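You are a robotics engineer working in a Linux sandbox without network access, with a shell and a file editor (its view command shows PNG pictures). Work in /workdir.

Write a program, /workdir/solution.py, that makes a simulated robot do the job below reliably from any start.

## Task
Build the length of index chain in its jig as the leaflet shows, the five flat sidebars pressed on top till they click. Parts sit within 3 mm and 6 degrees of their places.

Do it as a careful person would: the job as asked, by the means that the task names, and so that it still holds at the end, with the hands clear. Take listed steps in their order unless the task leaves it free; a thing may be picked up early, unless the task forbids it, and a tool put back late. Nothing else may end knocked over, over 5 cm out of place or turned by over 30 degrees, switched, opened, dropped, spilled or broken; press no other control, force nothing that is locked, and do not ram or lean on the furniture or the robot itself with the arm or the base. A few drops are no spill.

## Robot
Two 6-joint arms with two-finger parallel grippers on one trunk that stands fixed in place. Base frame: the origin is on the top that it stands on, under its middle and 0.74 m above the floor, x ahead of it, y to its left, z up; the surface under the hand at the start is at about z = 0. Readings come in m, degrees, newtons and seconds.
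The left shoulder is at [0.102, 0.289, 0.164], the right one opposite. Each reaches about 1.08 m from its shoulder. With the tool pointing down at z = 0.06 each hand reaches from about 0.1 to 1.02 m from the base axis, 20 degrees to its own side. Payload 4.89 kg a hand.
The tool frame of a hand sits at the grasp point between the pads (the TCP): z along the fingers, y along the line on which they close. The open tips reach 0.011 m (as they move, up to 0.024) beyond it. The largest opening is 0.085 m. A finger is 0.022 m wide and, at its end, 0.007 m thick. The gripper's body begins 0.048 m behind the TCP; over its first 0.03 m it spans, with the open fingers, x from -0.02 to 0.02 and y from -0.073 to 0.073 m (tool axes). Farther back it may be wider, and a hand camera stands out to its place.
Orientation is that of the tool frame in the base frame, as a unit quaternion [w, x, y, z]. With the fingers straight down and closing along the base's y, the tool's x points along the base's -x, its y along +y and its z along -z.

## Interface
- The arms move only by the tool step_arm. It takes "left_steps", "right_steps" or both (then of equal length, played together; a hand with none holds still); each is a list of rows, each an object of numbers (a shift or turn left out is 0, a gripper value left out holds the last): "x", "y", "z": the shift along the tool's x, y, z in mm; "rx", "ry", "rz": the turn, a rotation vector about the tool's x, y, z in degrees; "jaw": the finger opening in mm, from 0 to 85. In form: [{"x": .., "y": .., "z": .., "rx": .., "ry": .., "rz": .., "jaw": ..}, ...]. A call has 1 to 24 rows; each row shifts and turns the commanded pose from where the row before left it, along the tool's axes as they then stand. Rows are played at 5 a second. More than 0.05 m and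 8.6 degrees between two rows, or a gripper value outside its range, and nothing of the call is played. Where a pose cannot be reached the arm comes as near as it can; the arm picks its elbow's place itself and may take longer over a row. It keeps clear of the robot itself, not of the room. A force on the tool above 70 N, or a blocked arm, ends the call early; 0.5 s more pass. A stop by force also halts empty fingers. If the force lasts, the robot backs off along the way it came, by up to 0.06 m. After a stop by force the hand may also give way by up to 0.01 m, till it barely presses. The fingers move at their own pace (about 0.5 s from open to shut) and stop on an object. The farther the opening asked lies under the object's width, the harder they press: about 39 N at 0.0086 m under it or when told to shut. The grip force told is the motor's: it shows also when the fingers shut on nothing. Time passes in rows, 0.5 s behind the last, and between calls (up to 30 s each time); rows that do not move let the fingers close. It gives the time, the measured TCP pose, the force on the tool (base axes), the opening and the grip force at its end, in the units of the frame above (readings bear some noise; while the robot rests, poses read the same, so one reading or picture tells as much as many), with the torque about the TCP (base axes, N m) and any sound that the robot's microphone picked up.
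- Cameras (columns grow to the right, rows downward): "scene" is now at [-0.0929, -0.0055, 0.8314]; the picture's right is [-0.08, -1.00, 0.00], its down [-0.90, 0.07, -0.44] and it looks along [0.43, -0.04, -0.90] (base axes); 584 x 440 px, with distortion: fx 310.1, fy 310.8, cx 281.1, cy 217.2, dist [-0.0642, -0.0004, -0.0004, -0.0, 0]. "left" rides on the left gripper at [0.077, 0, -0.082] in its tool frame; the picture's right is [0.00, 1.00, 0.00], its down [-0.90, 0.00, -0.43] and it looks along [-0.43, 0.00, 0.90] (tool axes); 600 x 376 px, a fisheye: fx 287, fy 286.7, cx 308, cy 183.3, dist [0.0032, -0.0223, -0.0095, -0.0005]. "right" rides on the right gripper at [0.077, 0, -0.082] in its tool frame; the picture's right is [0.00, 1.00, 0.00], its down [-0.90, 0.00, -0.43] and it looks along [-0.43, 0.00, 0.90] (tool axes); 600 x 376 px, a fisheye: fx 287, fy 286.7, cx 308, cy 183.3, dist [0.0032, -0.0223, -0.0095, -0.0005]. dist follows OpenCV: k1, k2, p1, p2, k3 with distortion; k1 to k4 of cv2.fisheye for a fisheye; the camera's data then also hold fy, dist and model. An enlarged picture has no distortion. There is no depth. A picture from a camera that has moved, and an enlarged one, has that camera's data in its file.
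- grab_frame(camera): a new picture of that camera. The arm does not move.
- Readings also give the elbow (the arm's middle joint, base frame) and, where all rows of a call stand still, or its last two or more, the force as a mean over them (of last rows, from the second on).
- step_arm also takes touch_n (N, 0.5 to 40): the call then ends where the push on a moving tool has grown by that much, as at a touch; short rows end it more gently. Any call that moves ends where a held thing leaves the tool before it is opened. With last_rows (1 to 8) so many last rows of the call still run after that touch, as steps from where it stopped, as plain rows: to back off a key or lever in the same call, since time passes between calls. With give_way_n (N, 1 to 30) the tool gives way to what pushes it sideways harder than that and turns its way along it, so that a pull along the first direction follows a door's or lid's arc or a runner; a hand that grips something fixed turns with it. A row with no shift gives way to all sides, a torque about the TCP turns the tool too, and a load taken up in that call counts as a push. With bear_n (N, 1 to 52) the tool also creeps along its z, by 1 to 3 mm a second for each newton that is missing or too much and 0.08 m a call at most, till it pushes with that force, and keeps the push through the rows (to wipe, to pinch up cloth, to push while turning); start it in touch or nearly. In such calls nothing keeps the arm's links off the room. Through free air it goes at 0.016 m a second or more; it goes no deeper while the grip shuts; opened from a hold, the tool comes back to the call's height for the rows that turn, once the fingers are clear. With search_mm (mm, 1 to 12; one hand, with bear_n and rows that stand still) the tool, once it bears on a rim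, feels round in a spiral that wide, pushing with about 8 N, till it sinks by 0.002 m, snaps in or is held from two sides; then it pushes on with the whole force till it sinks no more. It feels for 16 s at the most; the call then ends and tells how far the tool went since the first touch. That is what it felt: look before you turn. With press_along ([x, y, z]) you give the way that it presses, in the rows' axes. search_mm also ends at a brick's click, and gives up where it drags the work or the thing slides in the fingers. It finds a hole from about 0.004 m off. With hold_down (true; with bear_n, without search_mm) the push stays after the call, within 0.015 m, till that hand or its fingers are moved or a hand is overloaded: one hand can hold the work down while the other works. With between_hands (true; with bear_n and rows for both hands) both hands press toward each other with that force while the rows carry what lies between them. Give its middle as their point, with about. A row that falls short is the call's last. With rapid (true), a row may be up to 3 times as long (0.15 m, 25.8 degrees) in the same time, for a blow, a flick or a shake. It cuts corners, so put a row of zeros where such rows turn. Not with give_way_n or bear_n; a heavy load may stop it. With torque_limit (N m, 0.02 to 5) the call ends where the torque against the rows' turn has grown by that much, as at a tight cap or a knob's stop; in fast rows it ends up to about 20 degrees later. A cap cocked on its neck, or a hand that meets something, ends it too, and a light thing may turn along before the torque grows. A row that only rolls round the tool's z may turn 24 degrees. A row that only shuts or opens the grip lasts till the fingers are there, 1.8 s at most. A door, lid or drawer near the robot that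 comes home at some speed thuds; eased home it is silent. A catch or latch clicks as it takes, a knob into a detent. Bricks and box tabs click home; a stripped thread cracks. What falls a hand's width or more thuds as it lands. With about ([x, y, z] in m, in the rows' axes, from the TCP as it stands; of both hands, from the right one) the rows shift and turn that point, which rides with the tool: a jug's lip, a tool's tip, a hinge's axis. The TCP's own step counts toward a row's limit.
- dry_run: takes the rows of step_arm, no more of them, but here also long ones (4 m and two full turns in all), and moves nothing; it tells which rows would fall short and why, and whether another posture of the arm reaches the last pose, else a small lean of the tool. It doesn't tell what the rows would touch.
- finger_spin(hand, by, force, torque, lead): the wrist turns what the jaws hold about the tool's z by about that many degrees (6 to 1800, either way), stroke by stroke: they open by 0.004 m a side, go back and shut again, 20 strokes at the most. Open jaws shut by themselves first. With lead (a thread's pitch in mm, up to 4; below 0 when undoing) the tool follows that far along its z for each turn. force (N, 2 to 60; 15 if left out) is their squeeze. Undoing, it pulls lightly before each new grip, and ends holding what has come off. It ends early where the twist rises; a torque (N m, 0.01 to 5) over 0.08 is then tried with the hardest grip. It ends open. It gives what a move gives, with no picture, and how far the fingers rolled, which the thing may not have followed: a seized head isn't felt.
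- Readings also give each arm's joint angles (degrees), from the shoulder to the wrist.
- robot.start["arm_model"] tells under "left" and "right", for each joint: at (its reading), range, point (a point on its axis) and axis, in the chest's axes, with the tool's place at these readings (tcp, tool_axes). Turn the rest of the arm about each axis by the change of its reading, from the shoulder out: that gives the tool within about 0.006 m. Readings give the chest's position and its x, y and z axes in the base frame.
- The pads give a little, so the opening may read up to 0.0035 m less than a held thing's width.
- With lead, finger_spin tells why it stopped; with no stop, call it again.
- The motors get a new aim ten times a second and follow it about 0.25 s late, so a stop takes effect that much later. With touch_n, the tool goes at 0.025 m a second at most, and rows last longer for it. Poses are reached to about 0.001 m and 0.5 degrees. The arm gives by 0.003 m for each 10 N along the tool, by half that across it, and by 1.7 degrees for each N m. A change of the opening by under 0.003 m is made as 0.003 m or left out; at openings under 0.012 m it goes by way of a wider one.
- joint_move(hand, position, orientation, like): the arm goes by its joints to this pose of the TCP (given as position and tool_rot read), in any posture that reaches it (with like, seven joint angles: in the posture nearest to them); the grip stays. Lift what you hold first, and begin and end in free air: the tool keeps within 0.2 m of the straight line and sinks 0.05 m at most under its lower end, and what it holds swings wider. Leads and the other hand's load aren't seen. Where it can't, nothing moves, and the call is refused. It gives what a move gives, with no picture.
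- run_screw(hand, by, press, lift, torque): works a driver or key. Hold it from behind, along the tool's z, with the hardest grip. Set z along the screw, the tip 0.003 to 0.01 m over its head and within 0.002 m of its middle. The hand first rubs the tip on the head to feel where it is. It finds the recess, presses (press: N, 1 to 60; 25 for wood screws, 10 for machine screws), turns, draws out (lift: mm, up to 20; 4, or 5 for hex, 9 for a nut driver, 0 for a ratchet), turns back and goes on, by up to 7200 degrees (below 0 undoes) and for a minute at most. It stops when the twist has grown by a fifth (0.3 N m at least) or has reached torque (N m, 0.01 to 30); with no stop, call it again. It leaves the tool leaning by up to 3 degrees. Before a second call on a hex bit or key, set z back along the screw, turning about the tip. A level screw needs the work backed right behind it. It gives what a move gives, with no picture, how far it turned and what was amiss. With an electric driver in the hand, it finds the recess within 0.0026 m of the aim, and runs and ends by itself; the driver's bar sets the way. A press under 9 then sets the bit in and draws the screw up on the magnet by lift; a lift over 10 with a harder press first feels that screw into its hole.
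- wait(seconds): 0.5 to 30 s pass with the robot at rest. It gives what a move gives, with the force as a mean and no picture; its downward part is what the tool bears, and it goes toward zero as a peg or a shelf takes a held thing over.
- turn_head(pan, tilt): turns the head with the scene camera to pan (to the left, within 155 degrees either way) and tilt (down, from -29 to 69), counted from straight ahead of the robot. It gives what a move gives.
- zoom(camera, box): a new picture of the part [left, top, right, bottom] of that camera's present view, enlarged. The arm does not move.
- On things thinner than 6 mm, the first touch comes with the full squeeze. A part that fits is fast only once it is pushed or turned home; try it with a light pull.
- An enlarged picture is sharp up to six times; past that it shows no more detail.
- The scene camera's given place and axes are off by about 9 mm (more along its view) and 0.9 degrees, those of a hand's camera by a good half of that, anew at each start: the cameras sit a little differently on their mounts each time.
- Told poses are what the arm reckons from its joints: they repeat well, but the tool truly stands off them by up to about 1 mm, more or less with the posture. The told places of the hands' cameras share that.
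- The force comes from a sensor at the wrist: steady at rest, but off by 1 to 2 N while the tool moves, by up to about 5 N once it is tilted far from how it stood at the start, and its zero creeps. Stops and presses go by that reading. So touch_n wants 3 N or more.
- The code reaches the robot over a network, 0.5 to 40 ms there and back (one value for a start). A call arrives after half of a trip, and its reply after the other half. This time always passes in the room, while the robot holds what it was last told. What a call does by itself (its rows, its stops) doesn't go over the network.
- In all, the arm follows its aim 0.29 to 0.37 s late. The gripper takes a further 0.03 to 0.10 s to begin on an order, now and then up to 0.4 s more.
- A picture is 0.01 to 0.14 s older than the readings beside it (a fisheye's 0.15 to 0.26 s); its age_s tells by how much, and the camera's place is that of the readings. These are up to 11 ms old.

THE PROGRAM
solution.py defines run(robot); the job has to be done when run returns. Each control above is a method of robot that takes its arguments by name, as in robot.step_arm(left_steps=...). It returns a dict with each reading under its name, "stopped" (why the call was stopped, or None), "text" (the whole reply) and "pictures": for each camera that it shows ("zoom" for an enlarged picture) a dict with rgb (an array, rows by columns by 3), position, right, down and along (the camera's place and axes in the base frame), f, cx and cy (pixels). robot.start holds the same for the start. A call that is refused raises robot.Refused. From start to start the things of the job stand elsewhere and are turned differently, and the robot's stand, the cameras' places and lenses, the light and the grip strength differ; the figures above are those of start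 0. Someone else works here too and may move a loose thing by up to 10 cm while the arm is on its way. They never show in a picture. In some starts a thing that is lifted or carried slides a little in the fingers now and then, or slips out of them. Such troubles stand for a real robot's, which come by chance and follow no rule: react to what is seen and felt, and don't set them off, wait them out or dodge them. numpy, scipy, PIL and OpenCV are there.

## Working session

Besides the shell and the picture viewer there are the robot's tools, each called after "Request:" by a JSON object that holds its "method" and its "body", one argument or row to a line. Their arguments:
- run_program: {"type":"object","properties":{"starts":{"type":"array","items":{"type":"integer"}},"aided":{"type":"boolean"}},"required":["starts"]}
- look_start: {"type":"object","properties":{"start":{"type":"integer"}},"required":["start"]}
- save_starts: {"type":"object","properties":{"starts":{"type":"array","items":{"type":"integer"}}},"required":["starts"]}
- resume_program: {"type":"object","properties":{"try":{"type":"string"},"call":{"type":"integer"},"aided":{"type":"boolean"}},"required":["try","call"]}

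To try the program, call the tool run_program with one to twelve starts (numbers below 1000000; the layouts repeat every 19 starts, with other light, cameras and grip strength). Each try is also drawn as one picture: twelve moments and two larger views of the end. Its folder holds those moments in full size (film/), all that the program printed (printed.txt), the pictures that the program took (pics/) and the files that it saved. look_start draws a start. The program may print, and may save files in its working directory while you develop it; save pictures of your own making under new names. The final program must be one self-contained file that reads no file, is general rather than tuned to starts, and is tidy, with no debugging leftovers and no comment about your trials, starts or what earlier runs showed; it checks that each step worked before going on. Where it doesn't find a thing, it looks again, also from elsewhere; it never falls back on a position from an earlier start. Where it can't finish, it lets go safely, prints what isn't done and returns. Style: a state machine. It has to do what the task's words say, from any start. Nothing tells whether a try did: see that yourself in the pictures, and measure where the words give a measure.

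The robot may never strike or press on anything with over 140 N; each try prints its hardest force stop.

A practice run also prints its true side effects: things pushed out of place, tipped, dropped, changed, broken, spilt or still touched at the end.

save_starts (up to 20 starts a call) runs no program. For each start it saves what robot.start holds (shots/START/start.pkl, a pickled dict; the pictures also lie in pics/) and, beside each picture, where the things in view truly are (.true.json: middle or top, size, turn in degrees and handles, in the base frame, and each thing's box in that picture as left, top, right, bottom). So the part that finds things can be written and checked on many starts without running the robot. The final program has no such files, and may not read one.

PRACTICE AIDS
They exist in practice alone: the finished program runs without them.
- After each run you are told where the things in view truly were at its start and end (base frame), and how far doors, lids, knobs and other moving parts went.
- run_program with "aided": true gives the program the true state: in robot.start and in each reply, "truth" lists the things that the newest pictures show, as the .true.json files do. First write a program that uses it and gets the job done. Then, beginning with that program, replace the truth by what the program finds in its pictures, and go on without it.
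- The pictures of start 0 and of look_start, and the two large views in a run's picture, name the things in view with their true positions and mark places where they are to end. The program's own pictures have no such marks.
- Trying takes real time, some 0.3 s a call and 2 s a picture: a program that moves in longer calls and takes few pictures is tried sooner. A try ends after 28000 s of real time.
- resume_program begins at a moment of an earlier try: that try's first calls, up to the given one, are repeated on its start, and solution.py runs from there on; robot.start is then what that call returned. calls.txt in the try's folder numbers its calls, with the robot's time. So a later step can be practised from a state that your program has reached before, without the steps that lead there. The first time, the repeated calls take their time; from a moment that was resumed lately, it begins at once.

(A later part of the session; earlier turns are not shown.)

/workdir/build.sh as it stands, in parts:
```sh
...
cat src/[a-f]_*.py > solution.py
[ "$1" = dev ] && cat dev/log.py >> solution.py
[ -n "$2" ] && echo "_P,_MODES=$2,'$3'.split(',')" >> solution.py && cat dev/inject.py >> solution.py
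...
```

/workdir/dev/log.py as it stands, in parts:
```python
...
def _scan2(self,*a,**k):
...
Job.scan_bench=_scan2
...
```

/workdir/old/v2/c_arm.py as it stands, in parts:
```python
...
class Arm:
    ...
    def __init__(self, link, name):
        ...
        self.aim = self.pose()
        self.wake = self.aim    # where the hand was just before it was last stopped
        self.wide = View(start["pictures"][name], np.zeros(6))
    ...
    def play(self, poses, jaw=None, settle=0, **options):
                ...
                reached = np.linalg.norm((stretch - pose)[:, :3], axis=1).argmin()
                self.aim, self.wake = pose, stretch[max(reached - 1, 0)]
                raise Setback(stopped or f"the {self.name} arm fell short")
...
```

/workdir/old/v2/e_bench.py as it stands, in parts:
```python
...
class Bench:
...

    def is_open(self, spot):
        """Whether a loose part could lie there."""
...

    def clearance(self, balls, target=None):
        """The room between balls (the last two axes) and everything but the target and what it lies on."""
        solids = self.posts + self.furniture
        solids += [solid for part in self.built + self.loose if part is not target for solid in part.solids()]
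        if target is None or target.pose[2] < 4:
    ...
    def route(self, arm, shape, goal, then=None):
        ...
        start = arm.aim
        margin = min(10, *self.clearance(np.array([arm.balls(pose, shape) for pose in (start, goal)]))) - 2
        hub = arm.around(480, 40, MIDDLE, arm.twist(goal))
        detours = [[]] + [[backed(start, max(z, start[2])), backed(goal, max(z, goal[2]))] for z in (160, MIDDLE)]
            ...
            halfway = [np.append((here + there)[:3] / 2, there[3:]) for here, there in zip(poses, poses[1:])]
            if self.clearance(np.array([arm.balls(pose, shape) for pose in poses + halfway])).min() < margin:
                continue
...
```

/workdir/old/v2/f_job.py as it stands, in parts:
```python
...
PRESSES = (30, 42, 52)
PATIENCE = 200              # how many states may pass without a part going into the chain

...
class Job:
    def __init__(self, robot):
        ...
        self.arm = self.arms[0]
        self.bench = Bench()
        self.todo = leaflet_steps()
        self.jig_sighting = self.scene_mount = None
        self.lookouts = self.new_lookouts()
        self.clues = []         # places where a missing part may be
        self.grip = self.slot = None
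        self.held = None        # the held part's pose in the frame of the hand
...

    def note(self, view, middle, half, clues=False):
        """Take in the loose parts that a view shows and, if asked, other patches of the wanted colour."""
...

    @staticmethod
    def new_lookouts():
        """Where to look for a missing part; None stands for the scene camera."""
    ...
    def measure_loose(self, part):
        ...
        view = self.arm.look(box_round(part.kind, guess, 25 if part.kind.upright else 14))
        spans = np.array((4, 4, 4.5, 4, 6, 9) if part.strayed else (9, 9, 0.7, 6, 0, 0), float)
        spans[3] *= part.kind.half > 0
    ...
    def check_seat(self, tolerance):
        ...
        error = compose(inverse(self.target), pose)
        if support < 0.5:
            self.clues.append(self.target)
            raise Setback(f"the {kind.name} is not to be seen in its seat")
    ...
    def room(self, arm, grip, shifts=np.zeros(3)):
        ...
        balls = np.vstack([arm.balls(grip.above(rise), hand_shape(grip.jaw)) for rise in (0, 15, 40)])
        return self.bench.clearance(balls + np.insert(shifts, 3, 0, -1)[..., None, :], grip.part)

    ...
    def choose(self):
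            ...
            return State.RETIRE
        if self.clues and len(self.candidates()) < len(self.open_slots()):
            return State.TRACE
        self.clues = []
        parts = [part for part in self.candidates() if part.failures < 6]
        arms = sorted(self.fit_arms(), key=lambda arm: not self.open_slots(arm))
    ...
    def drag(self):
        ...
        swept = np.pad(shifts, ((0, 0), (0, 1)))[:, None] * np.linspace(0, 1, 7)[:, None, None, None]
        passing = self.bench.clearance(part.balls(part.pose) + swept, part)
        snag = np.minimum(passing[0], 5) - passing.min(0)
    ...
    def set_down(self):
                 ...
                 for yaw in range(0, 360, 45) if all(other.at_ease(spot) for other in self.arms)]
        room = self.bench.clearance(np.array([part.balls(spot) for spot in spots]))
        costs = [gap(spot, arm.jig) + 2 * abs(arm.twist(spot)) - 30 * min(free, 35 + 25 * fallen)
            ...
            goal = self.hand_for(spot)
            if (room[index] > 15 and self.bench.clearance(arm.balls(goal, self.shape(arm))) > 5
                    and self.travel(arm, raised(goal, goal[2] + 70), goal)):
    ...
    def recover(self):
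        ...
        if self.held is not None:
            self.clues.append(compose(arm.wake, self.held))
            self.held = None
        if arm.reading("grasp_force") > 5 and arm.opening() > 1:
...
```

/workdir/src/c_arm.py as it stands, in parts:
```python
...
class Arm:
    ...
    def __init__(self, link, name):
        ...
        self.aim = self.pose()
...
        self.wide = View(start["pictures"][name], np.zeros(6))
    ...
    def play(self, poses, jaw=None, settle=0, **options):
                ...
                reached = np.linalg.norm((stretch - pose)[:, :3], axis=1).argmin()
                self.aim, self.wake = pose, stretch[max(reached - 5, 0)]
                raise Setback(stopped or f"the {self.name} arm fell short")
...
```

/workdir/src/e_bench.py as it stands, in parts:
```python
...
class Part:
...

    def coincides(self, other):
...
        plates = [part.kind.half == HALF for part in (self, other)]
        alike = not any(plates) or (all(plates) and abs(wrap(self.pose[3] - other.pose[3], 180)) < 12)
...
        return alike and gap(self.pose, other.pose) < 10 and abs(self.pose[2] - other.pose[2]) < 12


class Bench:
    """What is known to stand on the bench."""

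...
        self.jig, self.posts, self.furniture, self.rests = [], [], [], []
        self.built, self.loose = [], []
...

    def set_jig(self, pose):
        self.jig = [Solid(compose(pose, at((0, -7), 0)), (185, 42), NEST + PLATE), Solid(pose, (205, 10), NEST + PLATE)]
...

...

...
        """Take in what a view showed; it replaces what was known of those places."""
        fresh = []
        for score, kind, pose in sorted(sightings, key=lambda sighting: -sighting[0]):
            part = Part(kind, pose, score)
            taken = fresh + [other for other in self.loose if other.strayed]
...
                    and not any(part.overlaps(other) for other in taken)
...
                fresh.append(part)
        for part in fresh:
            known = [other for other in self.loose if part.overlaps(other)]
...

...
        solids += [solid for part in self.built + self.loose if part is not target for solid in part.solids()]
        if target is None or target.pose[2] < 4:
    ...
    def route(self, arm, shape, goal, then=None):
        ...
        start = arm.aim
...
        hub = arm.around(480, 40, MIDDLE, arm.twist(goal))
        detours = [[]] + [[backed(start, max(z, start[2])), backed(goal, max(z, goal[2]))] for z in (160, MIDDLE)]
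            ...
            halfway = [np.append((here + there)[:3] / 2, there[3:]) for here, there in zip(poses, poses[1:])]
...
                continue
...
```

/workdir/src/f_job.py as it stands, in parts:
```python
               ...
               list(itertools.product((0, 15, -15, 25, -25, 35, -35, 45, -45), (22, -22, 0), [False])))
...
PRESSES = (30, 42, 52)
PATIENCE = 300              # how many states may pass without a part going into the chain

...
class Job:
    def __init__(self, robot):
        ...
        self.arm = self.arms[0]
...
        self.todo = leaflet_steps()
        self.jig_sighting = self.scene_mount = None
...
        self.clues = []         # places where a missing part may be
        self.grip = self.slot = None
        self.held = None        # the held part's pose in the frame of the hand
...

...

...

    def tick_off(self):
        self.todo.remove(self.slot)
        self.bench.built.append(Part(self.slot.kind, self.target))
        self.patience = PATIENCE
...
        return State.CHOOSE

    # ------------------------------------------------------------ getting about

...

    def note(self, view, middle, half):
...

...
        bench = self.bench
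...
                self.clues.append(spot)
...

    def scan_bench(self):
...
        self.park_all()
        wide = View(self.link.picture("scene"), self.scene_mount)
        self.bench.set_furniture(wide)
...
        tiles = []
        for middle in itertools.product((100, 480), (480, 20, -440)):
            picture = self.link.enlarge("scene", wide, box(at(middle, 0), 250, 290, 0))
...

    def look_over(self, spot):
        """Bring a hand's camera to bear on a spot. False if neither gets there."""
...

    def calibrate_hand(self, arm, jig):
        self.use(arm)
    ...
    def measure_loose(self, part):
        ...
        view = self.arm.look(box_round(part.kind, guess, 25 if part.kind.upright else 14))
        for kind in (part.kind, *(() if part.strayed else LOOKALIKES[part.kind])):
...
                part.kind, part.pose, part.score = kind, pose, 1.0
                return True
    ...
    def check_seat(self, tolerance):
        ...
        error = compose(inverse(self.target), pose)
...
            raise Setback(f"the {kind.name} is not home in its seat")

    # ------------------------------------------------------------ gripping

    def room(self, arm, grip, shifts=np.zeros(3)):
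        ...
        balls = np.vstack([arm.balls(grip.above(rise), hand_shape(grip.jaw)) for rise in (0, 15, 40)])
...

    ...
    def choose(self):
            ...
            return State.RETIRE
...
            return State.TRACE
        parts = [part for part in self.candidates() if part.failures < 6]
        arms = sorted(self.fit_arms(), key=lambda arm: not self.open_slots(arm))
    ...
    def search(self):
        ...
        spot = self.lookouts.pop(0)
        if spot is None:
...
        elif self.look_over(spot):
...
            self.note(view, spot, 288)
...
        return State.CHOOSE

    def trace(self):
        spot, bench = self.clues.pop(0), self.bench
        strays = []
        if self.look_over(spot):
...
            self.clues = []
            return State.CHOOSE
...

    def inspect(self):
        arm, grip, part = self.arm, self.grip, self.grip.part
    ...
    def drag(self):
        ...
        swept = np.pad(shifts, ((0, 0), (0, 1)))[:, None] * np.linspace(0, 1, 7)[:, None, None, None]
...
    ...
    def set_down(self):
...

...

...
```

```bash
cd /workdir && python3 - <<'E'
def sub(path, old, new):
    s=open(path).read(); assert s.count(old)==1,(path,old,s.count(old)); open(path,'w').write(s.replace(old,new))
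def between(path,a,b,new):
    s=open(path).read(); i=s.index(a); j=s.index(b,i); open(path,'w').write(s[:i]+new+s[j:])
C='src/c_arm.py'; E='src/e_bench.py'; F='src/f_job.py'
sub(C,"self.wake = self.aim    # where the hand was just before it was last stopped","self.wake = self.aim    # where the hand was a second before it was last stopped")
sub(C,"stretch[max(reached - 1, 0)]","stretch[max(reached - 5, 0)]")

between(E,"    def coincides(self, other):","    def set_jig",'''    def coincides(self, other):
        """Whether this may be just another reading of the other part, or of one of its edges."""
        plates = [part.kind.half == HALF for part in (self, other)]
        alike = not any(plates) or (all(plates) and abs(wrap(self.pose[3] - other.pose[3], 180)) < 12)
        if self.kind.upright and self.kind.upright.flat:
            return alike and self.overlaps(other)
        return alike and gap(self.pose, other.pose) < 10 and abs(self.pose[2] - other.pose[2]) < 12


class Bench:
    """What is known to stand on the bench."""

    def __init__(self, arms):
        self.columns = {arm: Solid(at(arm.base, 0), (0, 0), 232, 68) for arm in arms}
        self.jig, self.posts, self.furniture, self.rests = [], [], [], []
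        self.built, self.loose = [], []
        self.blanks = []        # places where a close look showed no missing part

''')
between(E,"    def is_open(self, spot):","        for part in fresh:",'''    def is_open(self, spot, eye):
        """Whether a loose part could lie there, in sight of the eye."""
        ray = np.linspace(at(spot, 0)[:3], eye, 30)
        solids = self.furniture + list(self.columns.values())
        return gap(spot, MAST) > 65 and all(solid.distance(ray).min() > 3 for solid in solids)

    def note(self, sightings, eye):
        """Take in what a view showed; it replaces what was known of those places."""
        fresh = []
        for score, kind, pose in sorted(sightings, key=lambda sighting: -sighting[0]):
            part = Part(kind, pose, score)
            taken = fresh + [other for other in self.loose if other.strayed]
            if (self.is_open(pose, eye) and all(solid.distance(at(pose, 0)[:3]) > 3 for solid in self.jig)
                    and not any(part.overlaps(other) for other in taken)
                    and (score > 0.8 or all(gap(pose, blank) > 25 for blank in self.blanks))):
                fresh.append(part)
''')
sub(E,'''    def clearance(self, balls, target=None):
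        """The room between balls (the last two axes) and everything but the target and what it lies on."""
        solids = self.posts + self.furniture
''','''    def clearance(self, arm, balls, target=None):
        """The room between an arm's balls (the last two axes) and all but the target and what it lies on."""
        solids = self.posts + self.furniture + [column for other, column in self.columns.items() if other is not arm]
''')
sub(E,'''        margin = min(10, *self.clearance(np.array([arm.balls(pose, shape) for pose in (start, goal)]))) - 2
''','''        at_start, at_goal = self.clearance(arm, np.array([arm.balls(pose, shape) for pose in (start, goal)]))
        margin = min(10, at_start, max(at_goal, 2)) - 2
''')
sub(E,"if self.clearance(np.array([arm.balls(pose, shape) for pose in poses + halfway])).min() < margin:","if self.clearance(arm, np.array([arm.balls(pose, shape) for pose in poses + halfway])).min() < margin:")

sub(F,"self.bench = Bench()","self.bench = Bench(self.arms)")
sub(F,'''        self.lookouts = self.new_lookouts()
        self.clues = []         # places where a missing part may be
''','''        self.lookouts = list(LOOKOUTS)
        self.clues = []         # places where a missing part may be
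''')
sub(F,'''PRESSES = (30, 42, 52)
''','''# Where to look for a missing part; None stands for the scene camera.
LOOKOUTS = (None, *map(np.array, itertools.product((40, 420, -100), (0, 260, -260, 600, -600)))) * 2
PRESSES = (30, 42, 52)
''')
sub(F,'PATIENCE = 200 ','PATIENCE = 300 ')
between(F,"    def tick_off(self):","    # ------------------------------------------------------------ getting about",'''    def missing(self):
        return sum(part.score > 0.7 for part in self.candidates()) < len(self.open_slots())

    def start_over(self, *clues):
        """Begin the search for missing parts anew, at the clues."""
        self.lookouts, self.clues, self.bench.blanks = list(LOOKOUTS), list(clues), []

    def tick_off(self):
        self.todo.remove(self.slot)
        self.bench.built.append(Part(self.slot.kind, self.target))
        self.patience = PATIENCE
        self.start_over()
        return State.CHOOSE

''')
between(F,"    def note(self, view, middle, half, clues=False):","    def look_over(self, spot):",'''    def note(self, view, middle, half):
        """Take in the loose parts that a view shows."""
        self.bench.note(find_parts(view, middle, half, {slot.kind for slot in self.todo}), view.place)

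    def note_clues(self, view, middle, half):
        """Take in the patches of the wanted colour that no known part accounts for, if a part is missing."""
        bench = self.bench
        for spot in find_traces(view, middle, half, self.wanted) if self.missing() else ():
            known = [part.pose for part in bench.built + bench.loose] + self.clues + bench.blanks
            if bench.is_open(spot, view.place) and gap(known, spot).min() > 28:
                self.clues.append(spot)
        self.clues.sort(key=lambda clue: gap(clue, bench.blanks[0] if bench.blanks else self.arm.jig))

    def scan_bench(self):
        """Find everything afresh with the scene camera. Gives each view with the square that it covers."""
        self.park_all()
        wide = View(self.link.picture("scene"), self.scene_mount)
        self.bench.set_furniture(wide)
        self.bench.loose = [Part(part.kind, part.pose, strayed=True) for part in self.bench.loose if part.strayed]
        tiles = []
        for middle in itertools.product((100, 480), (480, 20, -440)):
            picture = self.link.enlarge("scene", wide, box(at(middle, 0), 250, 290, 0))
            tiles.append((View(picture, self.scene_mount), middle, 288))
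            self.note(*tiles[-1])
        return tiles

''')
between(F,"    @staticmethod\n    def new_lookouts():","    def calibrate_hand","")
between(F,"        spans = np.array((4, 4, 4.5, 4, 6, 9)","                part.kind, part.pose, part.score = kind, pose, 1.0",'''        for kind in (part.kind, *(() if part.strayed else LOOKALIKES[part.kind])):
            sight = kind.sight(view, guess) if part.strayed else (view, kind.outline)
            pose, support = locate([sight], guess, (9, 9, 0.7 + part.strayed, 6 * (kind.half > 0), 0, 0))
            if support > 0.4 if part.strayed else min(support, view.support(moved(pose, kind.marks))) > 0.5:
''')
between(F,"        if support < 0.5:\n            self.clues.append(self.target)","    # ------------------------------------------------------------ gripping",'''        if support < 0.5 or error[2] > tolerance or gap(error, (0, 0)) > 3 or np.abs(error[3:]).max() > 4:
            self.start_over(self.target)
            raise Setback(f"the {kind.name} is not home in its seat")

''')
sub(F,"self.bench.clearance(balls + np.insert","self.bench.clearance(arm, balls + np.insert")
sub(F,'''        if self.clues and len(self.candidates()) < len(self.open_slots()):
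            return State.TRACE
        self.clues = []
''','''        if self.clues:
            return State.TRACE
''')
between(F,"        if spot is None:\n            self.scan_bench(clues=True)","    def inspect(self):",'''        if spot is None:
            for tile in self.scan_bench():
                self.note_clues(*tile)
        elif self.look_over(spot):
            view = self.arm.look()
            self.note(view, spot, 288)
            if self.wanted is ROLLER:       # the other parts are as grey as the fingers in the picture
                self.note_clues(view, spot, 288)
        return State.CHOOSE

    def trace(self):
        spot, bench = self.clues.pop(0), self.bench
        strays = []
        if self.look_over(spot):
            arm, first, area = self.arm, self.arm.aim, box(at(spot, 0), 110, 110, 30)
            wide, views = arm.look(), [arm.look(area)]
            if any(self.travel(arm, compose(first, at(shift, 0))) for shift in ((0, 120), (0, -120), (-120, 0))):
                views.append(arm.look(area))
            strays = [Part(kind, pose, strayed=True) for support, kind, pose in find_strays(views, spot, self.wanted)
                      if support > 0.55]
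            strays = [part for part in strays if not any(map(part.coincides, bench.built + bench.loose))]
            bench.loose += strays[:1]
            self.note(wide, spot, 288)
        if not strays:
            bench.blanks.append(spot)
        if not self.missing():
            self.clues = []
            return State.CHOOSE
        return State.SEARCH if len(self.lookouts) == len(LOOKOUTS) and not self.clues else State.CHOOSE

''')
sub(F,"passing = self.bench.clearance(part.balls","passing = self.bench.clearance(arm, part.balls")
sub(F,"room = self.bench.clearance(np.array([part.balls","room = self.bench.clearance(arm, np.array([part.balls")
sub(F,"self.bench.clearance(arm.balls(goal, self.shape(arm))) > 5","self.bench.clearance(arm, arm.balls(goal, self.shape(arm))) > 5")
sub(F,'''            self.clues.append(spot)
        return State.CHOOSE

    def aim''','''            self.start_over(spot)
        return State.CHOOSE

    def aim''')
sub(F,"            self.clues.append(compose(arm.wake, self.held))\n","            self.start_over(compose(arm.wake, self.held))\n")
L='dev/log.py'
sub(L,"    _scan(self,*a,**k); _log('   parts',[(p.kind.name[:5],*p.pose[[0,1,3]].round().astype(int).tolist(),round(float(p.score),2)) for p in self.bench.loose])","    r=_scan(self,*a,**k); _log('   parts',[(p.kind.name[:5],*p.pose[[0,1,3]].round().astype(int).tolist(),round(float(p.score),2)) for p in self.bench.loose]); return r")
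E
grep -n "clearance(\|\.note(\|is_open(" src/*.py dev/*.py tmp/t11.py | cut -c1-150; cat tmp/t11.py
```

```text
src/e_bench.py:73:    def is_open(self, spot, eye):
src/e_bench.py:85:            if (self.is_open(pose, eye) and all(solid.distance(at(pose, 0)[:3]) > 3 for solid in self.jig)
src/e_bench.py:102:    def clearance(self, arm, balls, target=None):
src/e_bench.py:115:        at_start, at_goal = self.clearance(arm, np.array([arm.balls(pose, shape) for pose in (start, goal)]))
src/e_bench.py:126:            if self.clearance(arm, np.array([arm.balls(pose, shape) for pose in poses + halfway])).min() < margin:
src/f_job.py:211:        self.bench.note(find_parts(view, middle, half, {slot.kind for slot in self.todo}), view.place)
src/f_job.py:218:            if bench.is_open(spot, view.place) and gap(known, spot).min() > 28:
src/f_job.py:232:            self.note(*tiles[-1])
src/f_job.py:302:        return self.bench.clearance(arm, balls + np.insert(shifts, 3, 0, -1)[..., None, :], grip.part)
src/f_job.py:386:            self.note(view, spot, 288)
src/f_job.py:403:            self.note(wide, spot, 288)
src/f_job.py:414:        self.note(arm.look(), part.pose, 192)
src/f_job.py:435:        passing = self.bench.clearance(arm, part.balls(part.pose) + swept, part)
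src/f_job.py:496:        room = self.bench.clearance(arm, np.array([part.balls(spot) for spot in spots]))
src/f_job.py:502:            if (room[index] > 15 and self.bench.clearance(arm, arm.balls(goal, self.shape(arm))) > 5
tmp/t11.py:12:    b.note([f for p,xy in tile for f in find_parts(View(p,m),xy,288,KINDS_ALL)])
exec(open('/workdir/dev/lib.py').read())
M=pickle.load(open('data/mounts.pkl','rb'))
for s in range(19):
    d=load(s); T=truth(d); t0=time.time()
    pic=[p for n,p,_,_ in d['pics'] if n=='scene'][0]
    true=View(pic,M[s]); jt=find_jig(true); wide=View(pic,np.zeros(6)); rough=find_jig(wide)
    tile=[(p,xy) for n,p,xy,_ in d['pics'] if n=='tile']
    jp=max(tile,key=lambda t:View(t[0],M[s]).shows(View(t[0],M[s]).project(moved(jt,JIG_MARKS)[:,:3])).sum())[0]
    v=View(jp,M[s]); jt=adjust(v.best_of(JIG_MARKS,grid(jt,(6,6,0,1,0,0),(1,1,1,.5,1,1)),1.5),(3,3,.01,1,.01,.01),lambda p:[(v,moved(p,JIG_MARKS))],(3,2.5))
    m,_,sup=calibrate([View(jp,np.zeros(6))],rough,np.zeros(6),9,jt,0.01)
    b=Bench(); b.set_jig(jt); wide.remount(m); b.set_furniture(wide)
    b.note([f for p,xy in tile for f in find_parts(View(p,m),xy,288,KINDS_ALL)])
    errs=[];bad=[]
    for k,q in T:
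        c=[p for p in b.loose if gap(p.pose,q)<25]
        if not c: bad.append(('MISS',k.name,q[:2].round().tolist()))
        elif c[0].kind is not k: bad.append(('KIND',k.name,c[0].kind.name))
        else: errs.append(gap(c[0].pose,q))
    bad+=[('EXTRA',p.kind.name,p.pose[:2].round().tolist(),round(float(p.score),2)) for p in b.loose if min(gap(p.pose,q) for k,q in T)>25]
    print(s,'sup',round(sup,2),'err',round(max(errs),1),bad,round(time.time()-t0,1),flush=True)
```

```bash
cd /workdir && python3 - <<'E'
def sub(path, old, new):
    s=open(path).read(); assert s.count(old)==1,(path,old,s.count(old)); open(path,'w').write(s.replace(old,new))
F='src/f_job.py'
sub(F,'''        if support < 0.5 or error[2] > tolerance or gap(error, (0, 0)) > 3 or np.abs(error[3:]).max() > 4:
            self.start_over(self.target)
            raise Setback(f"the {kind.name} is not home in its seat")
''','''        if support < 0.5:
            self.start_over(self.target)
            raise Setback(f"the {kind.name} is not to be seen in its seat")
        if error[2] > tolerance or gap(error, (0, 0)) > 3 or np.abs(error[3:]).max() > 4:
            self.bench.loose.append(Part(kind, pose, strayed=True))
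            raise Setback(f"the {kind.name} is not home in its seat")
''')
sub(F,"bench.blanks[0] if bench.blanks else self.arm.jig","bench.blanks[0] if bench.blanks else bench.built[0].pose")
s=open(F).read(); i=s.index("        if self.held is not None:\n            self.start_over(compose(arm.wake"); j=s.index("    def retire")
s=s[:i]+'''        lost = None if self.held is None else compose(arm.wake, self.held)
        self.held = None
        if arm.reading("grasp_force") > 5 and arm.opening() > 1:
            arm.set_jaw(min(arm.opening() + 12, 85))
        arm.back_off()
        if lost is not None and self.attempts and gap(lost, self.target) < 3:       # it may have dropped into its seat
            arm.open_to(self.grip.jaw)
            return State.VERIFY
        if lost is not None:
            self.start_over(lost)
        return State.CHOOSE

'''+s[j:]
open(F,'w').write(s)
E
cat > dev/inject.py <<'E'

# ---- development: open the fingers at a random moment of a carry, to exercise the recovery
_step=Arm.step
def _step2(self,rows,**options):
    job=_S['job']
    if 'rng' not in _S: _S['rng']=np.random.default_rng(int(abs(self.link.robot.start['pictures']['scene']['position'][0])*1e5)+len(_MODES)); _S['done']=set()
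    rng=_S['rng']; n=len(job.todo); moving=[i for i,r in enumerate(rows) if abs(r.get('x',0))+abs(r.get('y',0))+abs(r.get('z',0))>1]
    weight={'grasp':0.45,'carry':0.45,'insert':0.08}.get(_S['state'],0)
    if job.held is None or n in _S['done'] or not moving or 'bear_n' in options or _S['state'] not in _MODES or rng.random()>_P*weight: return _step(self,rows,**options)
    _S['done'].add(n); k=moving[int(rng.integers(0,len(moving)))]; rows=[dict(r) for r in rows[:k+6]]; rows[k]['jaw']=job.grip.part.kind.width+14
    _log('   INJECT',_S['state'],k,len(moving),job.grip.part.kind.name)
    _step(self,rows,**options); return 'dropped on purpose'
Arm.step=_step2
E
sed -i 's/v.best_of(JIG_MARKS,grid(jt,(6,6,0,1,0,0),(1,1,1,.5,1,1)),1.5)/best_of([(v,JIG_MARKS)],grid(jt,(6,6,0,1,0,0),(1,1,1,.5,1,1)),1.5)/; s/b=Bench();/b=Bench([type("A",(),{"base":(60,y)})() for y in (420,-420)]);/; s/KINDS_ALL)\])$/KINDS_ALL)],wide.place)/' tmp/t11.py && python3 tmp/t11.py; ./build.sh dev 0.45 grasp,carry,insert
```

```text
0 sup 0.95 err 4.3 [] 3.7
1 sup 0.95 err 1.6 [] 3.7
2 sup 0.97 err 2.5 [] 3.4
3 sup 0.97 err 2.1 [] 3.3
4 sup 0.97 err 4.5 [] 3.3
5 sup 0.95 err 2.5 [] 3.4
6 sup 0.94 err 3.4 [] 3.3
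7 sup 0.94 err 1.5 [] 3.3
8 sup 0.94 err 1.8 [] 3.3
9 sup 0.96 err 1.8 [] 3.4
10 sup 0.94 err 2.1 [] 3.4
11 sup 0.95 err 2.1 [] 3.3
12 sup 0.96 err 2.5 [] 3.4
13 sup 0.97 err 3.0 [] 3.4
14 sup 0.96 err 3.5 [] 3.4
15 sup 0.94 err 1.8 [] 3.4
16 sup 0.97 err 5.1 [] 3.6
17 sup 0.97 err 4.7 [] 3.9
18 sup 0.98 err 2.1 [('MISS', 'pin link', [44.0, 630.0]), ('MISS', 'roller', [174.0, 636.0])] 4.0
1632 solution.py
```

Request:
{"method": "run_program", "body": {
  "starts": [37,27,22,23,2,6,10,14],
  "aided": true
}}

```text
start 37: the program ran to its end; ended at 1727 s after 1204 calls; force stops 0; side effects: none; picture: runs/021_start37/film.png
truly, at the start (base frame, m): pin link middle [0.044, 0.63, 0.022], turned -75.0 degrees; bushed sidebar middle [-0.038, 0.306, 0.014], turned -125.0 degrees; chain roller middle [0.056, 0.283, 0.009], turned 52.0 degrees; chain roller middle [0.174, 0.636, 0.009], turned -1.0 degrees; bushed sidebar middle [0.116, -0.023, 0.014], turned 143.0 degrees; chain roller middle [0.14, 0.155, 0.009], turned 176.0 degrees; chain roller middle [0.317, 0.489, 0.009], turned -2.0 degrees; bushed sidebar middle [0.349, -0.052, 0.014], turned -1.0 degrees; chain roller middle [0.352, 0.323, 0.009], turned 91.0 degrees; chain roller middle [0.349, 0.414, 0.009], turned 43.0 degrees; inner sidebar middle [0.08, -0.203, 0.016], turned -78.0 degrees; inner sidebar middle [0.139, -0.191, 0.016], turned -78.0 degrees; inner sidebar middle [0.198, -0.178, 0.016], turned -78.0 degrees; outer sidebar middle [0.256, -0.166, 0.016], turned -78.0 degrees; outer sidebar middle [0.315, -0.153, 0.016], turned -78.0 degrees; chain leaflet middle [0.576, 0.117, 0.133], turned -93.0 degrees
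truly, at the end (base frame, m): pin link middle [0.241, 0.116, 0.034], turned 90.0 degrees; bushed sidebar middle [0.241, 0.307, 0.031], turned -90.0 degrees; chain roller middle [0.24, 0.276, 0.031], turned 59.0 degrees; chain roller middle [0.24, 0.021, 0.031], turned 159.0 degrees; bushed sidebar middle [0.241, 0.18, 0.031], turned 90.0 degrees; chain roller middle [0.241, 0.148, 0.031], turned 127.0 degrees; chain roller middle [0.241, 0.085, 0.031], turned -171.0 degrees; bushed sidebar middle [0.241, 0.053, 0.031], turned -90.0 degrees; chain roller middle [0.241, 0.338, 0.031], turned 120.0 degrees; chain roller middle [0.241, 0.212, 0.031], turned -18.0 degrees; inner sidebar middle [0.241, 0.18, 0.043], turned -90.0 degrees; inner sidebar middle [0.241, 0.307, 0.043], turned -90.0 degrees; inner sidebar middle [0.241, 0.053, 0.043], turned -90.0 degrees; outer sidebar middle [0.241, 0.116, 0.048], turned -90.0 degrees; outer sidebar middle [0.241, 0.244, 0.048], turned -90.0 degrees; parts bin middle [0.624, 0.57, 0.038], turned -94.0 degrees
INSPECT: the pin link is not where it was seen
CARRY: dropped on purpose
GRASP: dropped on purpose
GRASP: dropped on purpose
CARRY: dropped on purpose
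CARRY: dropped on purpose
GRASP: dropped on purpose
CARRY: dropped on purpose
GRASP: dropped on purpose
INSERT: dropped on purpose
INSPECT: the outer sidebar is not where it was seen
INSPECT: the outer sidebar is not where it was seen
INSPECT: the outer sidebar is not where it was seen
GRASP: the fingers shut to 0 mm, not on the toppled outer sidebar
GRASP: the fingers shut to 0 mm, not on the toppled outer sidebar
INSPECT: the outer sidebar is not where it was seen
The chain is built.

start 27: the program ran to its end; ended at 937 s after 634 calls; force stops 0; side effects: none; picture: runs/021_start27/film.png
truly, at the start (base frame, m): pin link middle [0.528, 0.264, 0.022], turned -145.0 degrees; bushed sidebar middle [0.494, -0.061, 0.014], turned 48.0 degrees; chain roller middle [0.368, 0.342, 0.009], turned 174.0 degrees; chain roller middle [0.361, 0.243, 0.009], turned -23.0 degrees; bushed sidebar middle [0.467, -0.281, 0.014], turned -103.0 degrees; chain roller middle [0.216, 0.016, 0.009], turned -87.0 degrees; chain roller middle [0.036, 0.135, 0.009], turned -177.0 degrees; bushed sidebar middle [0.403, -0.162, 0.014], turned 80.0 degrees; chain roller middle [0.422, 0.043, 0.009], turned -90.0 degrees; chain roller middle [0.103, 0.044, 0.009], turned -131.0 degrees; inner sidebar middle [0.201, -0.444, 0.016], turned -94.0 degrees; inner sidebar middle [0.261, -0.448, 0.016], turned -94.0 degrees; inner sidebar middle [0.32, -0.453, 0.016], turned -94.0 degrees; outer sidebar middle [0.38, -0.457, 0.016], turned -94.0 degrees; outer sidebar middle [0.44, -0.462, 0.016], turned -94.0 degrees; parts bin middle [0.724, 0.27, 0.038], turned -94.0 degrees
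truly, at the end (base frame, m): pin link middle [0.34, -0.183, 0.034], turned 90.0 degrees; bushed sidebar middle [0.34, 0.007, 0.031], turned -90.0 degrees; chain roller middle [0.34, -0.279, 0.031], turned 48.0 degrees; chain roller middle [0.34, -0.151, 0.031], turned -113.0 degrees; bushed sidebar middle [0.34, -0.247, 0.031], turned -90.0 degrees; chain roller middle [0.34, 0.038, 0.031], turned -111.0 degrees; chain roller middle [0.34, -0.215, 0.031], turned 154.0 degrees; bushed sidebar middle [0.34, -0.12, 0.031], turned 90.0 degrees; chain roller middle [0.34, -0.025, 0.031], turned -168.0 degrees; chain roller middle [0.34, -0.088, 0.031], turned -162.0 degrees; inner sidebar middle [0.34, -0.12, 0.043], turned 90.0 degrees; inner sidebar middle [0.34, -0.247, 0.043], turned -90.0 degrees; inner sidebar middle [0.34, 0.007, 0.043], turned 90.0 degrees; outer sidebar middle [0.34, -0.056, 0.048], turned 90.0 degrees; outer sidebar middle [0.34, -0.183, 0.048], turned 90.0 degrees; sidebar rest middle [0.321, -0.454, 0.007], turned -94.0 degrees
INSERT: dropped on purpose
GRASP: dropped on purpose
GRASP: dropped on purpose
GRASP: dropped on purpose
GRASP: dropped on purpose
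The chain is built.

start 22: the program ran to its end; ended at 1001 s after 659 calls; force stops 0; side effects: none; picture: runs/021_start22/film.png
truly, at the start (base frame, m): pin link middle [0.37, 0.036, 0.022], turned 75.0 degrees; bushed sidebar middle [0.118, 0.012, 0.014], turned 47.0 degrees; chain roller middle [0.417, 0.372, 0.009], turned 78.0 degrees; chain roller middle [0.297, 0.236, 0.009], turned 156.0 degrees; bushed sidebar middle [0.168, -0.152, 0.014], turned 87.0 degrees; chain roller middle [-0.002, 0.126, 0.009], turned -20.0 degrees; chain roller middle [0.375, 0.266, 0.009], turned 112.0 degrees; bushed sidebar middle [0.401, -0.191, 0.014], turned -53.0 degrees; chain roller middle [0.473, 0.238, 0.009], turned 122.0 degrees; chain roller middle [0.425, 0.168, 0.009], turned -66.0 degrees; inner sidebar middle [0.274, -0.411, 0.016], turned -93.0 degrees; inner sidebar middle [0.334, -0.414, 0.016], turned -93.0 degrees; inner sidebar middle [0.393, -0.417, 0.016], turned -93.0 degrees; outer sidebar middle [0.453, -0.421, 0.016], turned -93.0 degrees; outer sidebar middle [0.513, -0.424, 0.016], turned -93.0 degrees; chain leaflet middle [0.63, 0.023, 0.133], turned -87.0 degrees
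truly, at the end (base frame, m): pin link middle [0.29, -0.134, 0.034], turned 90.0 degrees; bushed sidebar middle [0.29, -0.071, 0.031], turned 90.0 degrees; chain roller middle [0.289, -0.166, 0.031], turned 109.0 degrees; chain roller middle [0.29, 0.089, 0.031], turned -165.0 degrees; bushed sidebar middle [0.29, 0.057, 0.031], turned 90.0 degrees; chain roller middle [0.29, -0.229, 0.031], turned -42.0 degrees; chain roller middle [0.29, 0.025, 0.031], turned 142.0 degrees; bushed sidebar middle [0.29, -0.197, 0.031], turned 90.0 degrees; chain roller middle [0.29, -0.103, 0.031], turned 171.0 degrees; chain roller middle [0.291, -0.039, 0.031], turned -16.0 degrees; inner sidebar middle [0.29, -0.071, 0.043], turned -91.0 degrees; inner sidebar middle [0.29, -0.197, 0.043], turned -90.0 degrees; inner sidebar middle [0.29, 0.057, 0.043], turned -90.0 degrees; outer sidebar middle [0.29, -0.134, 0.048], turned 90.0 degrees; outer sidebar middle [0.29, -0.007, 0.048], turned 91.0 degrees; sidebar rest middle [0.394, -0.418, 0.007], turned -93.0 degrees
GRASP: dropped on purpose
GRASP: stopped in row 4 (right hand): the held thing left the tool; the commanded pose is now the measured one
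GRASP: dropped on purpose
INSERT: dropped on purpose
GRASP: stopped in row 4 (right hand): the held thing left the tool; the commanded pose is now the measured one
INSERT: dropped on purpose
CARRY: dropped on purpose
The chain is built.

start 23: the program ran to its end; ended at 1080 s after 702 calls; force stops 0; side effects: none; picture: runs/021_start23/film.png
truly, at the start (base frame, m): pin link middle [0.307, 0.354, 0.022], turned 111.0 degrees; bushed sidebar middle [0.444, -0.224, 0.014], turned 168.0 degrees; chain roller middle [0.21, 0.144, 0.009], turned -157.0 degrees; chain roller middle [0.468, 0.222, 0.009], turned -156.0 degrees; bushed sidebar middle [0.408, -0.124, 0.014], turned 172.0 degrees; chain roller middle [0.107, 0.179, 0.009], turned -148.0 degrees; chain roller middle [0.205, 0.313, 0.009], turned 66.0 degrees; bushed sidebar middle [0.196, -0.305, 0.014], turned -129.0 degrees; chain roller middle [0.194, 0.222, 0.009], turned 17.0 degrees; chain roller middle [0.361, 0.176, 0.009], turned 49.0 degrees; inner sidebar middle [0.328, -0.38, 0.016], turned -81.0 degrees; inner sidebar middle [0.387, -0.371, 0.016], turned -81.0 degrees; inner sidebar middle [0.446, -0.362, 0.016], turned -81.0 degrees; outer sidebar middle [0.506, -0.353, 0.016], turned -81.0 degrees; outer sidebar middle [0.565, -0.344, 0.016], turned -81.0 degrees; chain leaflet middle [0.625, -0.06, 0.133], turned -93.0 degrees
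truly, at the end (base frame, m): pin link middle [0.291, -0.134, 0.034], turned 90.0 degrees; bushed sidebar middle [0.29, 0.057, 0.031], turned 90.0 degrees; chain roller middle [0.291, 0.089, 0.031], turned 151.0 degrees; chain roller middle [0.291, -0.039, 0.031], turned 134.0 degrees; bushed sidebar middle [0.29, -0.197, 0.031], turned 89.0 degrees; chain roller middle [0.291, -0.102, 0.031], turned -138.0 degrees; chain roller middle [0.289, -0.229, 0.031], turned 100.0 degrees; bushed sidebar middle [0.291, -0.07, 0.031], turned -90.0 degrees; chain roller middle [0.291, -0.166, 0.031], turned 45.0 degrees; chain roller middle [0.291, 0.025, 0.031], turned -18.0 degrees; inner sidebar middle [0.29, 0.057, 0.043], turned 90.0 degrees; inner sidebar middle [0.291, -0.07, 0.043], turned 90.0 degrees; inner sidebar middle [0.29, -0.197, 0.043], turned 89.0 degrees; outer sidebar middle [0.291, -0.006, 0.048], turned 90.0 degrees; outer sidebar middle [0.291, -0.134, 0.048], turned -90.0 degrees; sidebar rest middle [0.45, -0.361, 0.007], turned -82.0 degrees
GRASP: dropped on purpose
GRASP: dropped on purpose
GRASP: stopped in row 4 (left hand): the held thing left the tool; the commanded pose is now the measured one
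INSERT: dropped on purpose
GRASP: dropped on purpose
GRASP: dropped on purpose
CARRY: dropped on purpose
CARRY: dropped on purpose
GRASP: stopped in row 1 (right hand): the held thing left the tool; the commanded pose is now the measured one
INSPECT: the inner sidebar is not where it was seen
GRASP: dropped on purpose
GRASP: dropped on purpose
GRASP: dropped on purpose
The chain is built.

start 2: the program ran to its end; ended at 1769 s after 1326 calls; force stops 0; side effects: none; picture: runs/021_start2/film.png
truly, at the start (base frame, m): pin link middle [0.077, 0.249, 0.022], turned -176.0 degrees; bushed sidebar middle [0.433, 0.341, 0.014], turned -177.0 degrees; chain roller middle [0.179, 0.186, 0.009], turned 120.0 degrees; chain roller middle [0.45, 0.123, 0.009], turned 6.0 degrees; bushed sidebar middle [0.502, 0.022, 0.014], turned 93.0 degrees; chain roller middle [0.283, 0.224, 0.009], turned -106.0 degrees; chain roller middle [0.298, 0.301, 0.009], turned -165.0 degrees; bushed sidebar middle [0.135, 0.034, 0.014], turned 93.0 degrees; chain roller middle [0.141, -0.146, 0.009], turned -83.0 degrees; chain roller middle [0.462, -0.099, 0.009], turned -3.0 degrees; inner sidebar middle [0.303, -0.395, 0.016], turned -95.0 degrees; inner sidebar middle [0.362, -0.4, 0.016], turned -95.0 degrees; inner sidebar middle [0.422, -0.406, 0.016], turned -95.0 degrees; outer sidebar middle [0.482, -0.411, 0.016], turned -95.0 degrees; outer sidebar middle [0.542, -0.416, 0.016], turned -95.0 degrees; chain leaflet middle [0.652, -0.034, 0.133], turned -84.0 degrees
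truly, at the end (base frame, m): pin link middle [0.291, -0.184, 0.034], turned -90.0 degrees; bushed sidebar middle [0.29, -0.247, 0.031], turned -90.0 degrees; chain roller middle [0.291, -0.152, 0.031], turned 146.0 degrees; chain roller middle [0.29, -0.025, 0.031], turned 55.0 degrees; bushed sidebar middle [0.291, -0.121, 0.031], turned 90.0 degrees; chain roller middle [0.291, -0.216, 0.031], turned -77.0 degrees; chain roller middle [0.29, -0.279, 0.031], turned -136.0 degrees; bushed sidebar middle [0.29, 0.007, 0.031], turned 91.0 degrees; chain roller middle [0.29, 0.038, 0.031], turned -33.0 degrees; chain roller middle [0.291, -0.089, 0.031], turned 68.0 degrees; inner sidebar middle [0.29, 0.007, 0.043], turned 91.0 degrees; inner sidebar middle [0.291, -0.121, 0.043], turned -90.0 degrees; inner sidebar middle [0.29, -0.247, 0.043], turned 90.0 degrees; outer sidebar middle [0.485, -0.368, 0.011], turned -50.0 degrees; outer sidebar middle [0.291, -0.057, 0.048], turned 90.0 degrees; sidebar rest middle [0.436, -0.408, 0.007], turned -95.0 degrees
GRASP: dropped on purpose
CARRY: dropped on purpose
CARRY: dropped on purpose
CARRY: dropped on purpose
GRASP: a finger came down on something beside the outer sidebar
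GRASP: a finger came down on something beside the outer sidebar
INSPECT: the outer sidebar is not where it was seen
INSPECT: the outer sidebar is not where it was seen
INSPECT: the outer sidebar is not where it was seen
INSPECT: the outer sidebar is not where it was seen
GRASP: a finger came down on something beside the outer sidebar
GRASP: a finger came down on something beside the outer sidebar
GRASP: a finger came down on something beside the outer sidebar
INSPECT: the outer sidebar is not where it was seen
GRASP: a finger came down on something beside the outer sidebar
GRASP: a finger came down on something beside the outer sidebar
GRASP: a finger came down on something beside the outer sidebar
GRASP: a finger came down on something beside the outer sidebar
GRASP: a finger came down on something beside the outer sidebar
SEARCH: the right arm fell short
INSPECT: the outer sidebar is not where it was seen
INSPECT: the outer sidebar is not where it was seen
GRASP: a finger came down on something beside the outer sidebar
GRASP: a finger came down on something beside the outer sidebar
GRASP: a finger came down on something beside the outer sidebar
GRASP: a finger came down on something beside the outer sidebar
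GRASP: a finger came down on something beside the outer sidebar
INSPECT: the outer sidebar is not where it was seen
INSPECT: the outer sidebar is not where it was seen
No outer sidebar is to be found within reach
Not done: the outer sidebar on joints (3, 4)

start 6: the program ran to its end; ended at 989 s after 635 calls; force stops 0; side effects: none; picture: runs/021_start6/film.png
truly, at the start (base frame, m): pin link middle [0.13, 0.022, 0.022], turned 16.0 degrees; bushed sidebar middle [0.307, 0.337, 0.014], turned 89.0 degrees; chain roller middle [0.412, 0.196, 0.009], turned -135.0 degrees; chain roller middle [0.24, 0.45, 0.009], turned -33.0 degrees; bushed sidebar middle [0.481, 0.005, 0.014], turned 99.0 degrees; chain roller middle [0.463, 0.405, 0.009], turned -97.0 degrees; chain roller middle [0.299, 0.225, 0.009], turned -12.0 degrees; bushed sidebar middle [0.429, -0.113, 0.014], turned -93.0 degrees; chain roller middle [0.217, 0.363, 0.009], turned 58.0 degrees; chain roller middle [0.224, 0.126, 0.009], turned -110.0 degrees; inner sidebar middle [0.409, -0.296, 0.016], turned -111.0 degrees; inner sidebar middle [0.465, -0.318, 0.016], turned -111.0 degrees; inner sidebar middle [0.521, -0.339, 0.016], turned -111.0 degrees; outer sidebar middle [0.577, -0.361, 0.016], turned -111.0 degrees; outer sidebar middle [0.633, -0.383, 0.016], turned -111.0 degrees; chain leaflet middle [0.673, 0.044, 0.133], turned -89.0 degrees
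truly, at the end (base frame, m): pin link middle [0.341, -0.083, 0.034], turned -90.0 degrees; bushed sidebar middle [0.341, -0.02, 0.031], turned -90.0 degrees; chain roller middle [0.341, 0.012, 0.031], turned 157.0 degrees; chain roller middle [0.34, -0.115, 0.031], turned -3.0 degrees; bushed sidebar middle [0.34, 0.107, 0.031], turned 91.0 degrees; chain roller middle [0.341, -0.051, 0.031], turned 142.0 degrees; chain roller middle [0.341, 0.075, 0.031], turned -81.0 degrees; bushed sidebar middle [0.34, -0.147, 0.031], turned -90.0 degrees; chain roller middle [0.34, -0.178, 0.031], turned -23.0 degrees; chain roller middle [0.34, 0.138, 0.031], turned -161.0 degrees; inner sidebar middle [0.341, -0.02, 0.043], turned -90.0 degrees; inner sidebar middle [0.34, 0.107, 0.043], turned -89.0 degrees; inner sidebar middle [0.34, -0.147, 0.043], turned -90.0 degrees; outer sidebar middle [0.341, -0.083, 0.048], turned -90.0 degrees; outer sidebar middle [0.341, 0.043, 0.048], turned -90.0 degrees; sidebar rest middle [0.524, -0.34, 0.007], turned -111.0 degrees
GRASP: dropped on purpose
GRASP: dropped on purpose
GRASP: dropped on purpose
CARRY: dropped on purpose
INSPECT: the roller is not where it was seen
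CARRY: dropped on purpose
INSERT: dropped on purpose
GRASP: dropped on purpose
The chain is built.

start 10: the program ran to its end; ended at 886 s after 567 calls; force stops 0; side effects: none; picture: runs/021_start10/film.png
truly, at the start (base frame, m): pin link middle [0.161, 0.232, 0.022], turned 86.0 degrees; bushed sidebar middle [0.497, 0.009, 0.014], turned -76.0 degrees; chain roller middle [0.353, 0.405, 0.009], turned -16.0 degrees; chain roller middle [0.464, 0.294, 0.009], turned -24.0 degrees; bushed sidebar middle [0.212, 0.086, 0.014], turned -114.0 degrees; chain roller middle [0.343, 0.274, 0.009], turned 170.0 degrees; chain roller middle [0.208, 0.394, 0.009], turned 127.0 degrees; bushed sidebar middle [0.145, -0.063, 0.014], turned 56.0 degrees; chain roller middle [0.469, 0.204, 0.009], turned -157.0 degrees; chain roller middle [0.429, 0.405, 0.009], turned 114.0 degrees; inner sidebar middle [0.229, -0.31, 0.016], turned -107.0 degrees; inner sidebar middle [0.287, -0.328, 0.016], turned -107.0 degrees; inner sidebar middle [0.344, -0.345, 0.016], turned -107.0 degrees; outer sidebar middle [0.401, -0.363, 0.016], turned -107.0 degrees; outer sidebar middle [0.459, -0.381, 0.016], turned -107.0 degrees; drive link middle [0.325, 0.044, 0.034], turned -90.0 degrees
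truly, at the end (base frame, m): pin link middle [0.341, -0.084, 0.034], turned 90.0 degrees; bushed sidebar middle [0.341, -0.021, 0.031], turned -90.0 degrees; chain roller middle [0.341, -0.052, 0.031], turned 14.0 degrees; chain roller middle [0.341, 0.011, 0.031], turned 6.0 degrees; bushed sidebar middle [0.34, -0.147, 0.031], turned -91.0 degrees; chain roller middle [0.34, 0.139, 0.031], turned -161.0 degrees; chain roller middle [0.34, -0.179, 0.031], turned 98.0 degrees; bushed sidebar middle [0.341, 0.107, 0.031], turned 90.0 degrees; chain roller middle [0.341, 0.075, 0.031], turned -107.0 degrees; chain roller middle [0.34, -0.116, 0.031], turned 144.0 degrees; inner sidebar middle [0.341, -0.021, 0.043], turned -90.0 degrees; inner sidebar middle [0.341, 0.107, 0.043], turned -90.0 degrees; inner sidebar middle [0.34, -0.147, 0.043], turned 89.0 degrees; outer sidebar middle [0.341, -0.084, 0.048], turned -90.0 degrees; outer sidebar middle [0.341, 0.043, 0.048], turned -90.0 degrees; parts bin middle [0.724, 0.37, 0.038], turned -94.0 degrees
INSERT: dropped on purpose
CARRY: dropped on purpose
GRASP: dropped on purpose
INSERT: dropped on purpose
CARRY: dropped on purpose
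INSPECT: the outer sidebar is not where it was seen
The chain is built.

start 14: the program ran to its end; ended at 1039 s after 699 calls; force stops 0; side effects: none; picture: runs/021_start14/film.png
truly, at the start (base frame, m): pin link middle [0.324, 0.286, 0.022], turned 40.0 degrees; bushed sidebar middle [0.404, 0.184, 0.014], turned -162.0 degrees; chain roller middle [0.55, 0.327, 0.009], turned -48.0 degrees; chain roller middle [0.135, 0.173, 0.009], turned -133.0 degrees; bushed sidebar middle [0.449, 0.002, 0.014], turned -159.0 degrees; chain roller middle [0.415, 0.276, 0.009], turned 64.0 degrees; chain roller middle [0.18, 0.064, 0.009], turned -3.0 degrees; bushed sidebar middle [0.458, -0.138, 0.014], turned 177.0 degrees; chain roller middle [0.229, -0.132, 0.009], turned -145.0 degrees; chain roller middle [0.195, 0.25, 0.009], turned 176.0 degrees; inner sidebar middle [0.176, -0.299, 0.016], turned -104.0 degrees; inner sidebar middle [0.234, -0.314, 0.016], turned -104.0 degrees; inner sidebar middle [0.292, -0.329, 0.016], turned -104.0 degrees; outer sidebar middle [0.351, -0.343, 0.016], turned -104.0 degrees; outer sidebar middle [0.409, -0.358, 0.016], turned -104.0 degrees; chain leaflet middle [0.654, -0.041, 0.133], turned -96.0 degrees
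truly, at the end (base frame, m): pin link middle [0.341, -0.134, 0.034], turned -90.0 degrees; bushed sidebar middle [0.341, -0.071, 0.031], turned 90.0 degrees; chain roller middle [0.341, -0.166, 0.031], turned -136.0 degrees; chain roller middle [0.341, -0.102, 0.031], turned 173.0 degrees; bushed sidebar middle [0.34, 0.057, 0.031], turned 91.0 degrees; chain roller middle [0.341, -0.039, 0.031], turned -17.0 degrees; chain roller middle [0.34, 0.026, 0.031], turned -32.0 degrees; bushed sidebar middle [0.34, -0.197, 0.031], turned 89.0 degrees; chain roller middle [0.34, 0.088, 0.031], turned 177.0 degrees; chain roller middle [0.34, -0.229, 0.031], turned -158.0 degrees; inner sidebar middle [0.34, -0.197, 0.043], turned -91.0 degrees; inner sidebar middle [0.341, -0.071, 0.043], turned -90.0 degrees; inner sidebar middle [0.34, 0.057, 0.043], turned -89.0 degrees; outer sidebar middle [0.341, -0.007, 0.048], turned -90.0 degrees; outer sidebar middle [0.341, -0.134, 0.048], turned -90.0 degrees; spacer middle [0.703, 0.47, 0.013], turned -116.0 degrees
CARRY: stopped in row 18 (left hand): the held thing left the tool; the commanded pose is now the measured one
GRASP: dropped on purpose
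GRASP: dropped on purpose
CARRY: stopped in row 6 (left hand): the held thing left the tool; the commanded pose is now the measured one
GRASP: dropped on purpose
GRASP: dropped on purpose
INSERT: dropped on purpose
CARRY: dropped on purpose
INSPECT: the inner sidebar is not where it was seen
CARRY: stopped in row 5 (right hand): the held thing left the tool; the commanded pose is now the measured one
INSERT: dropped on purpose
CARRY: dropped on purpose
The chain is built.
```

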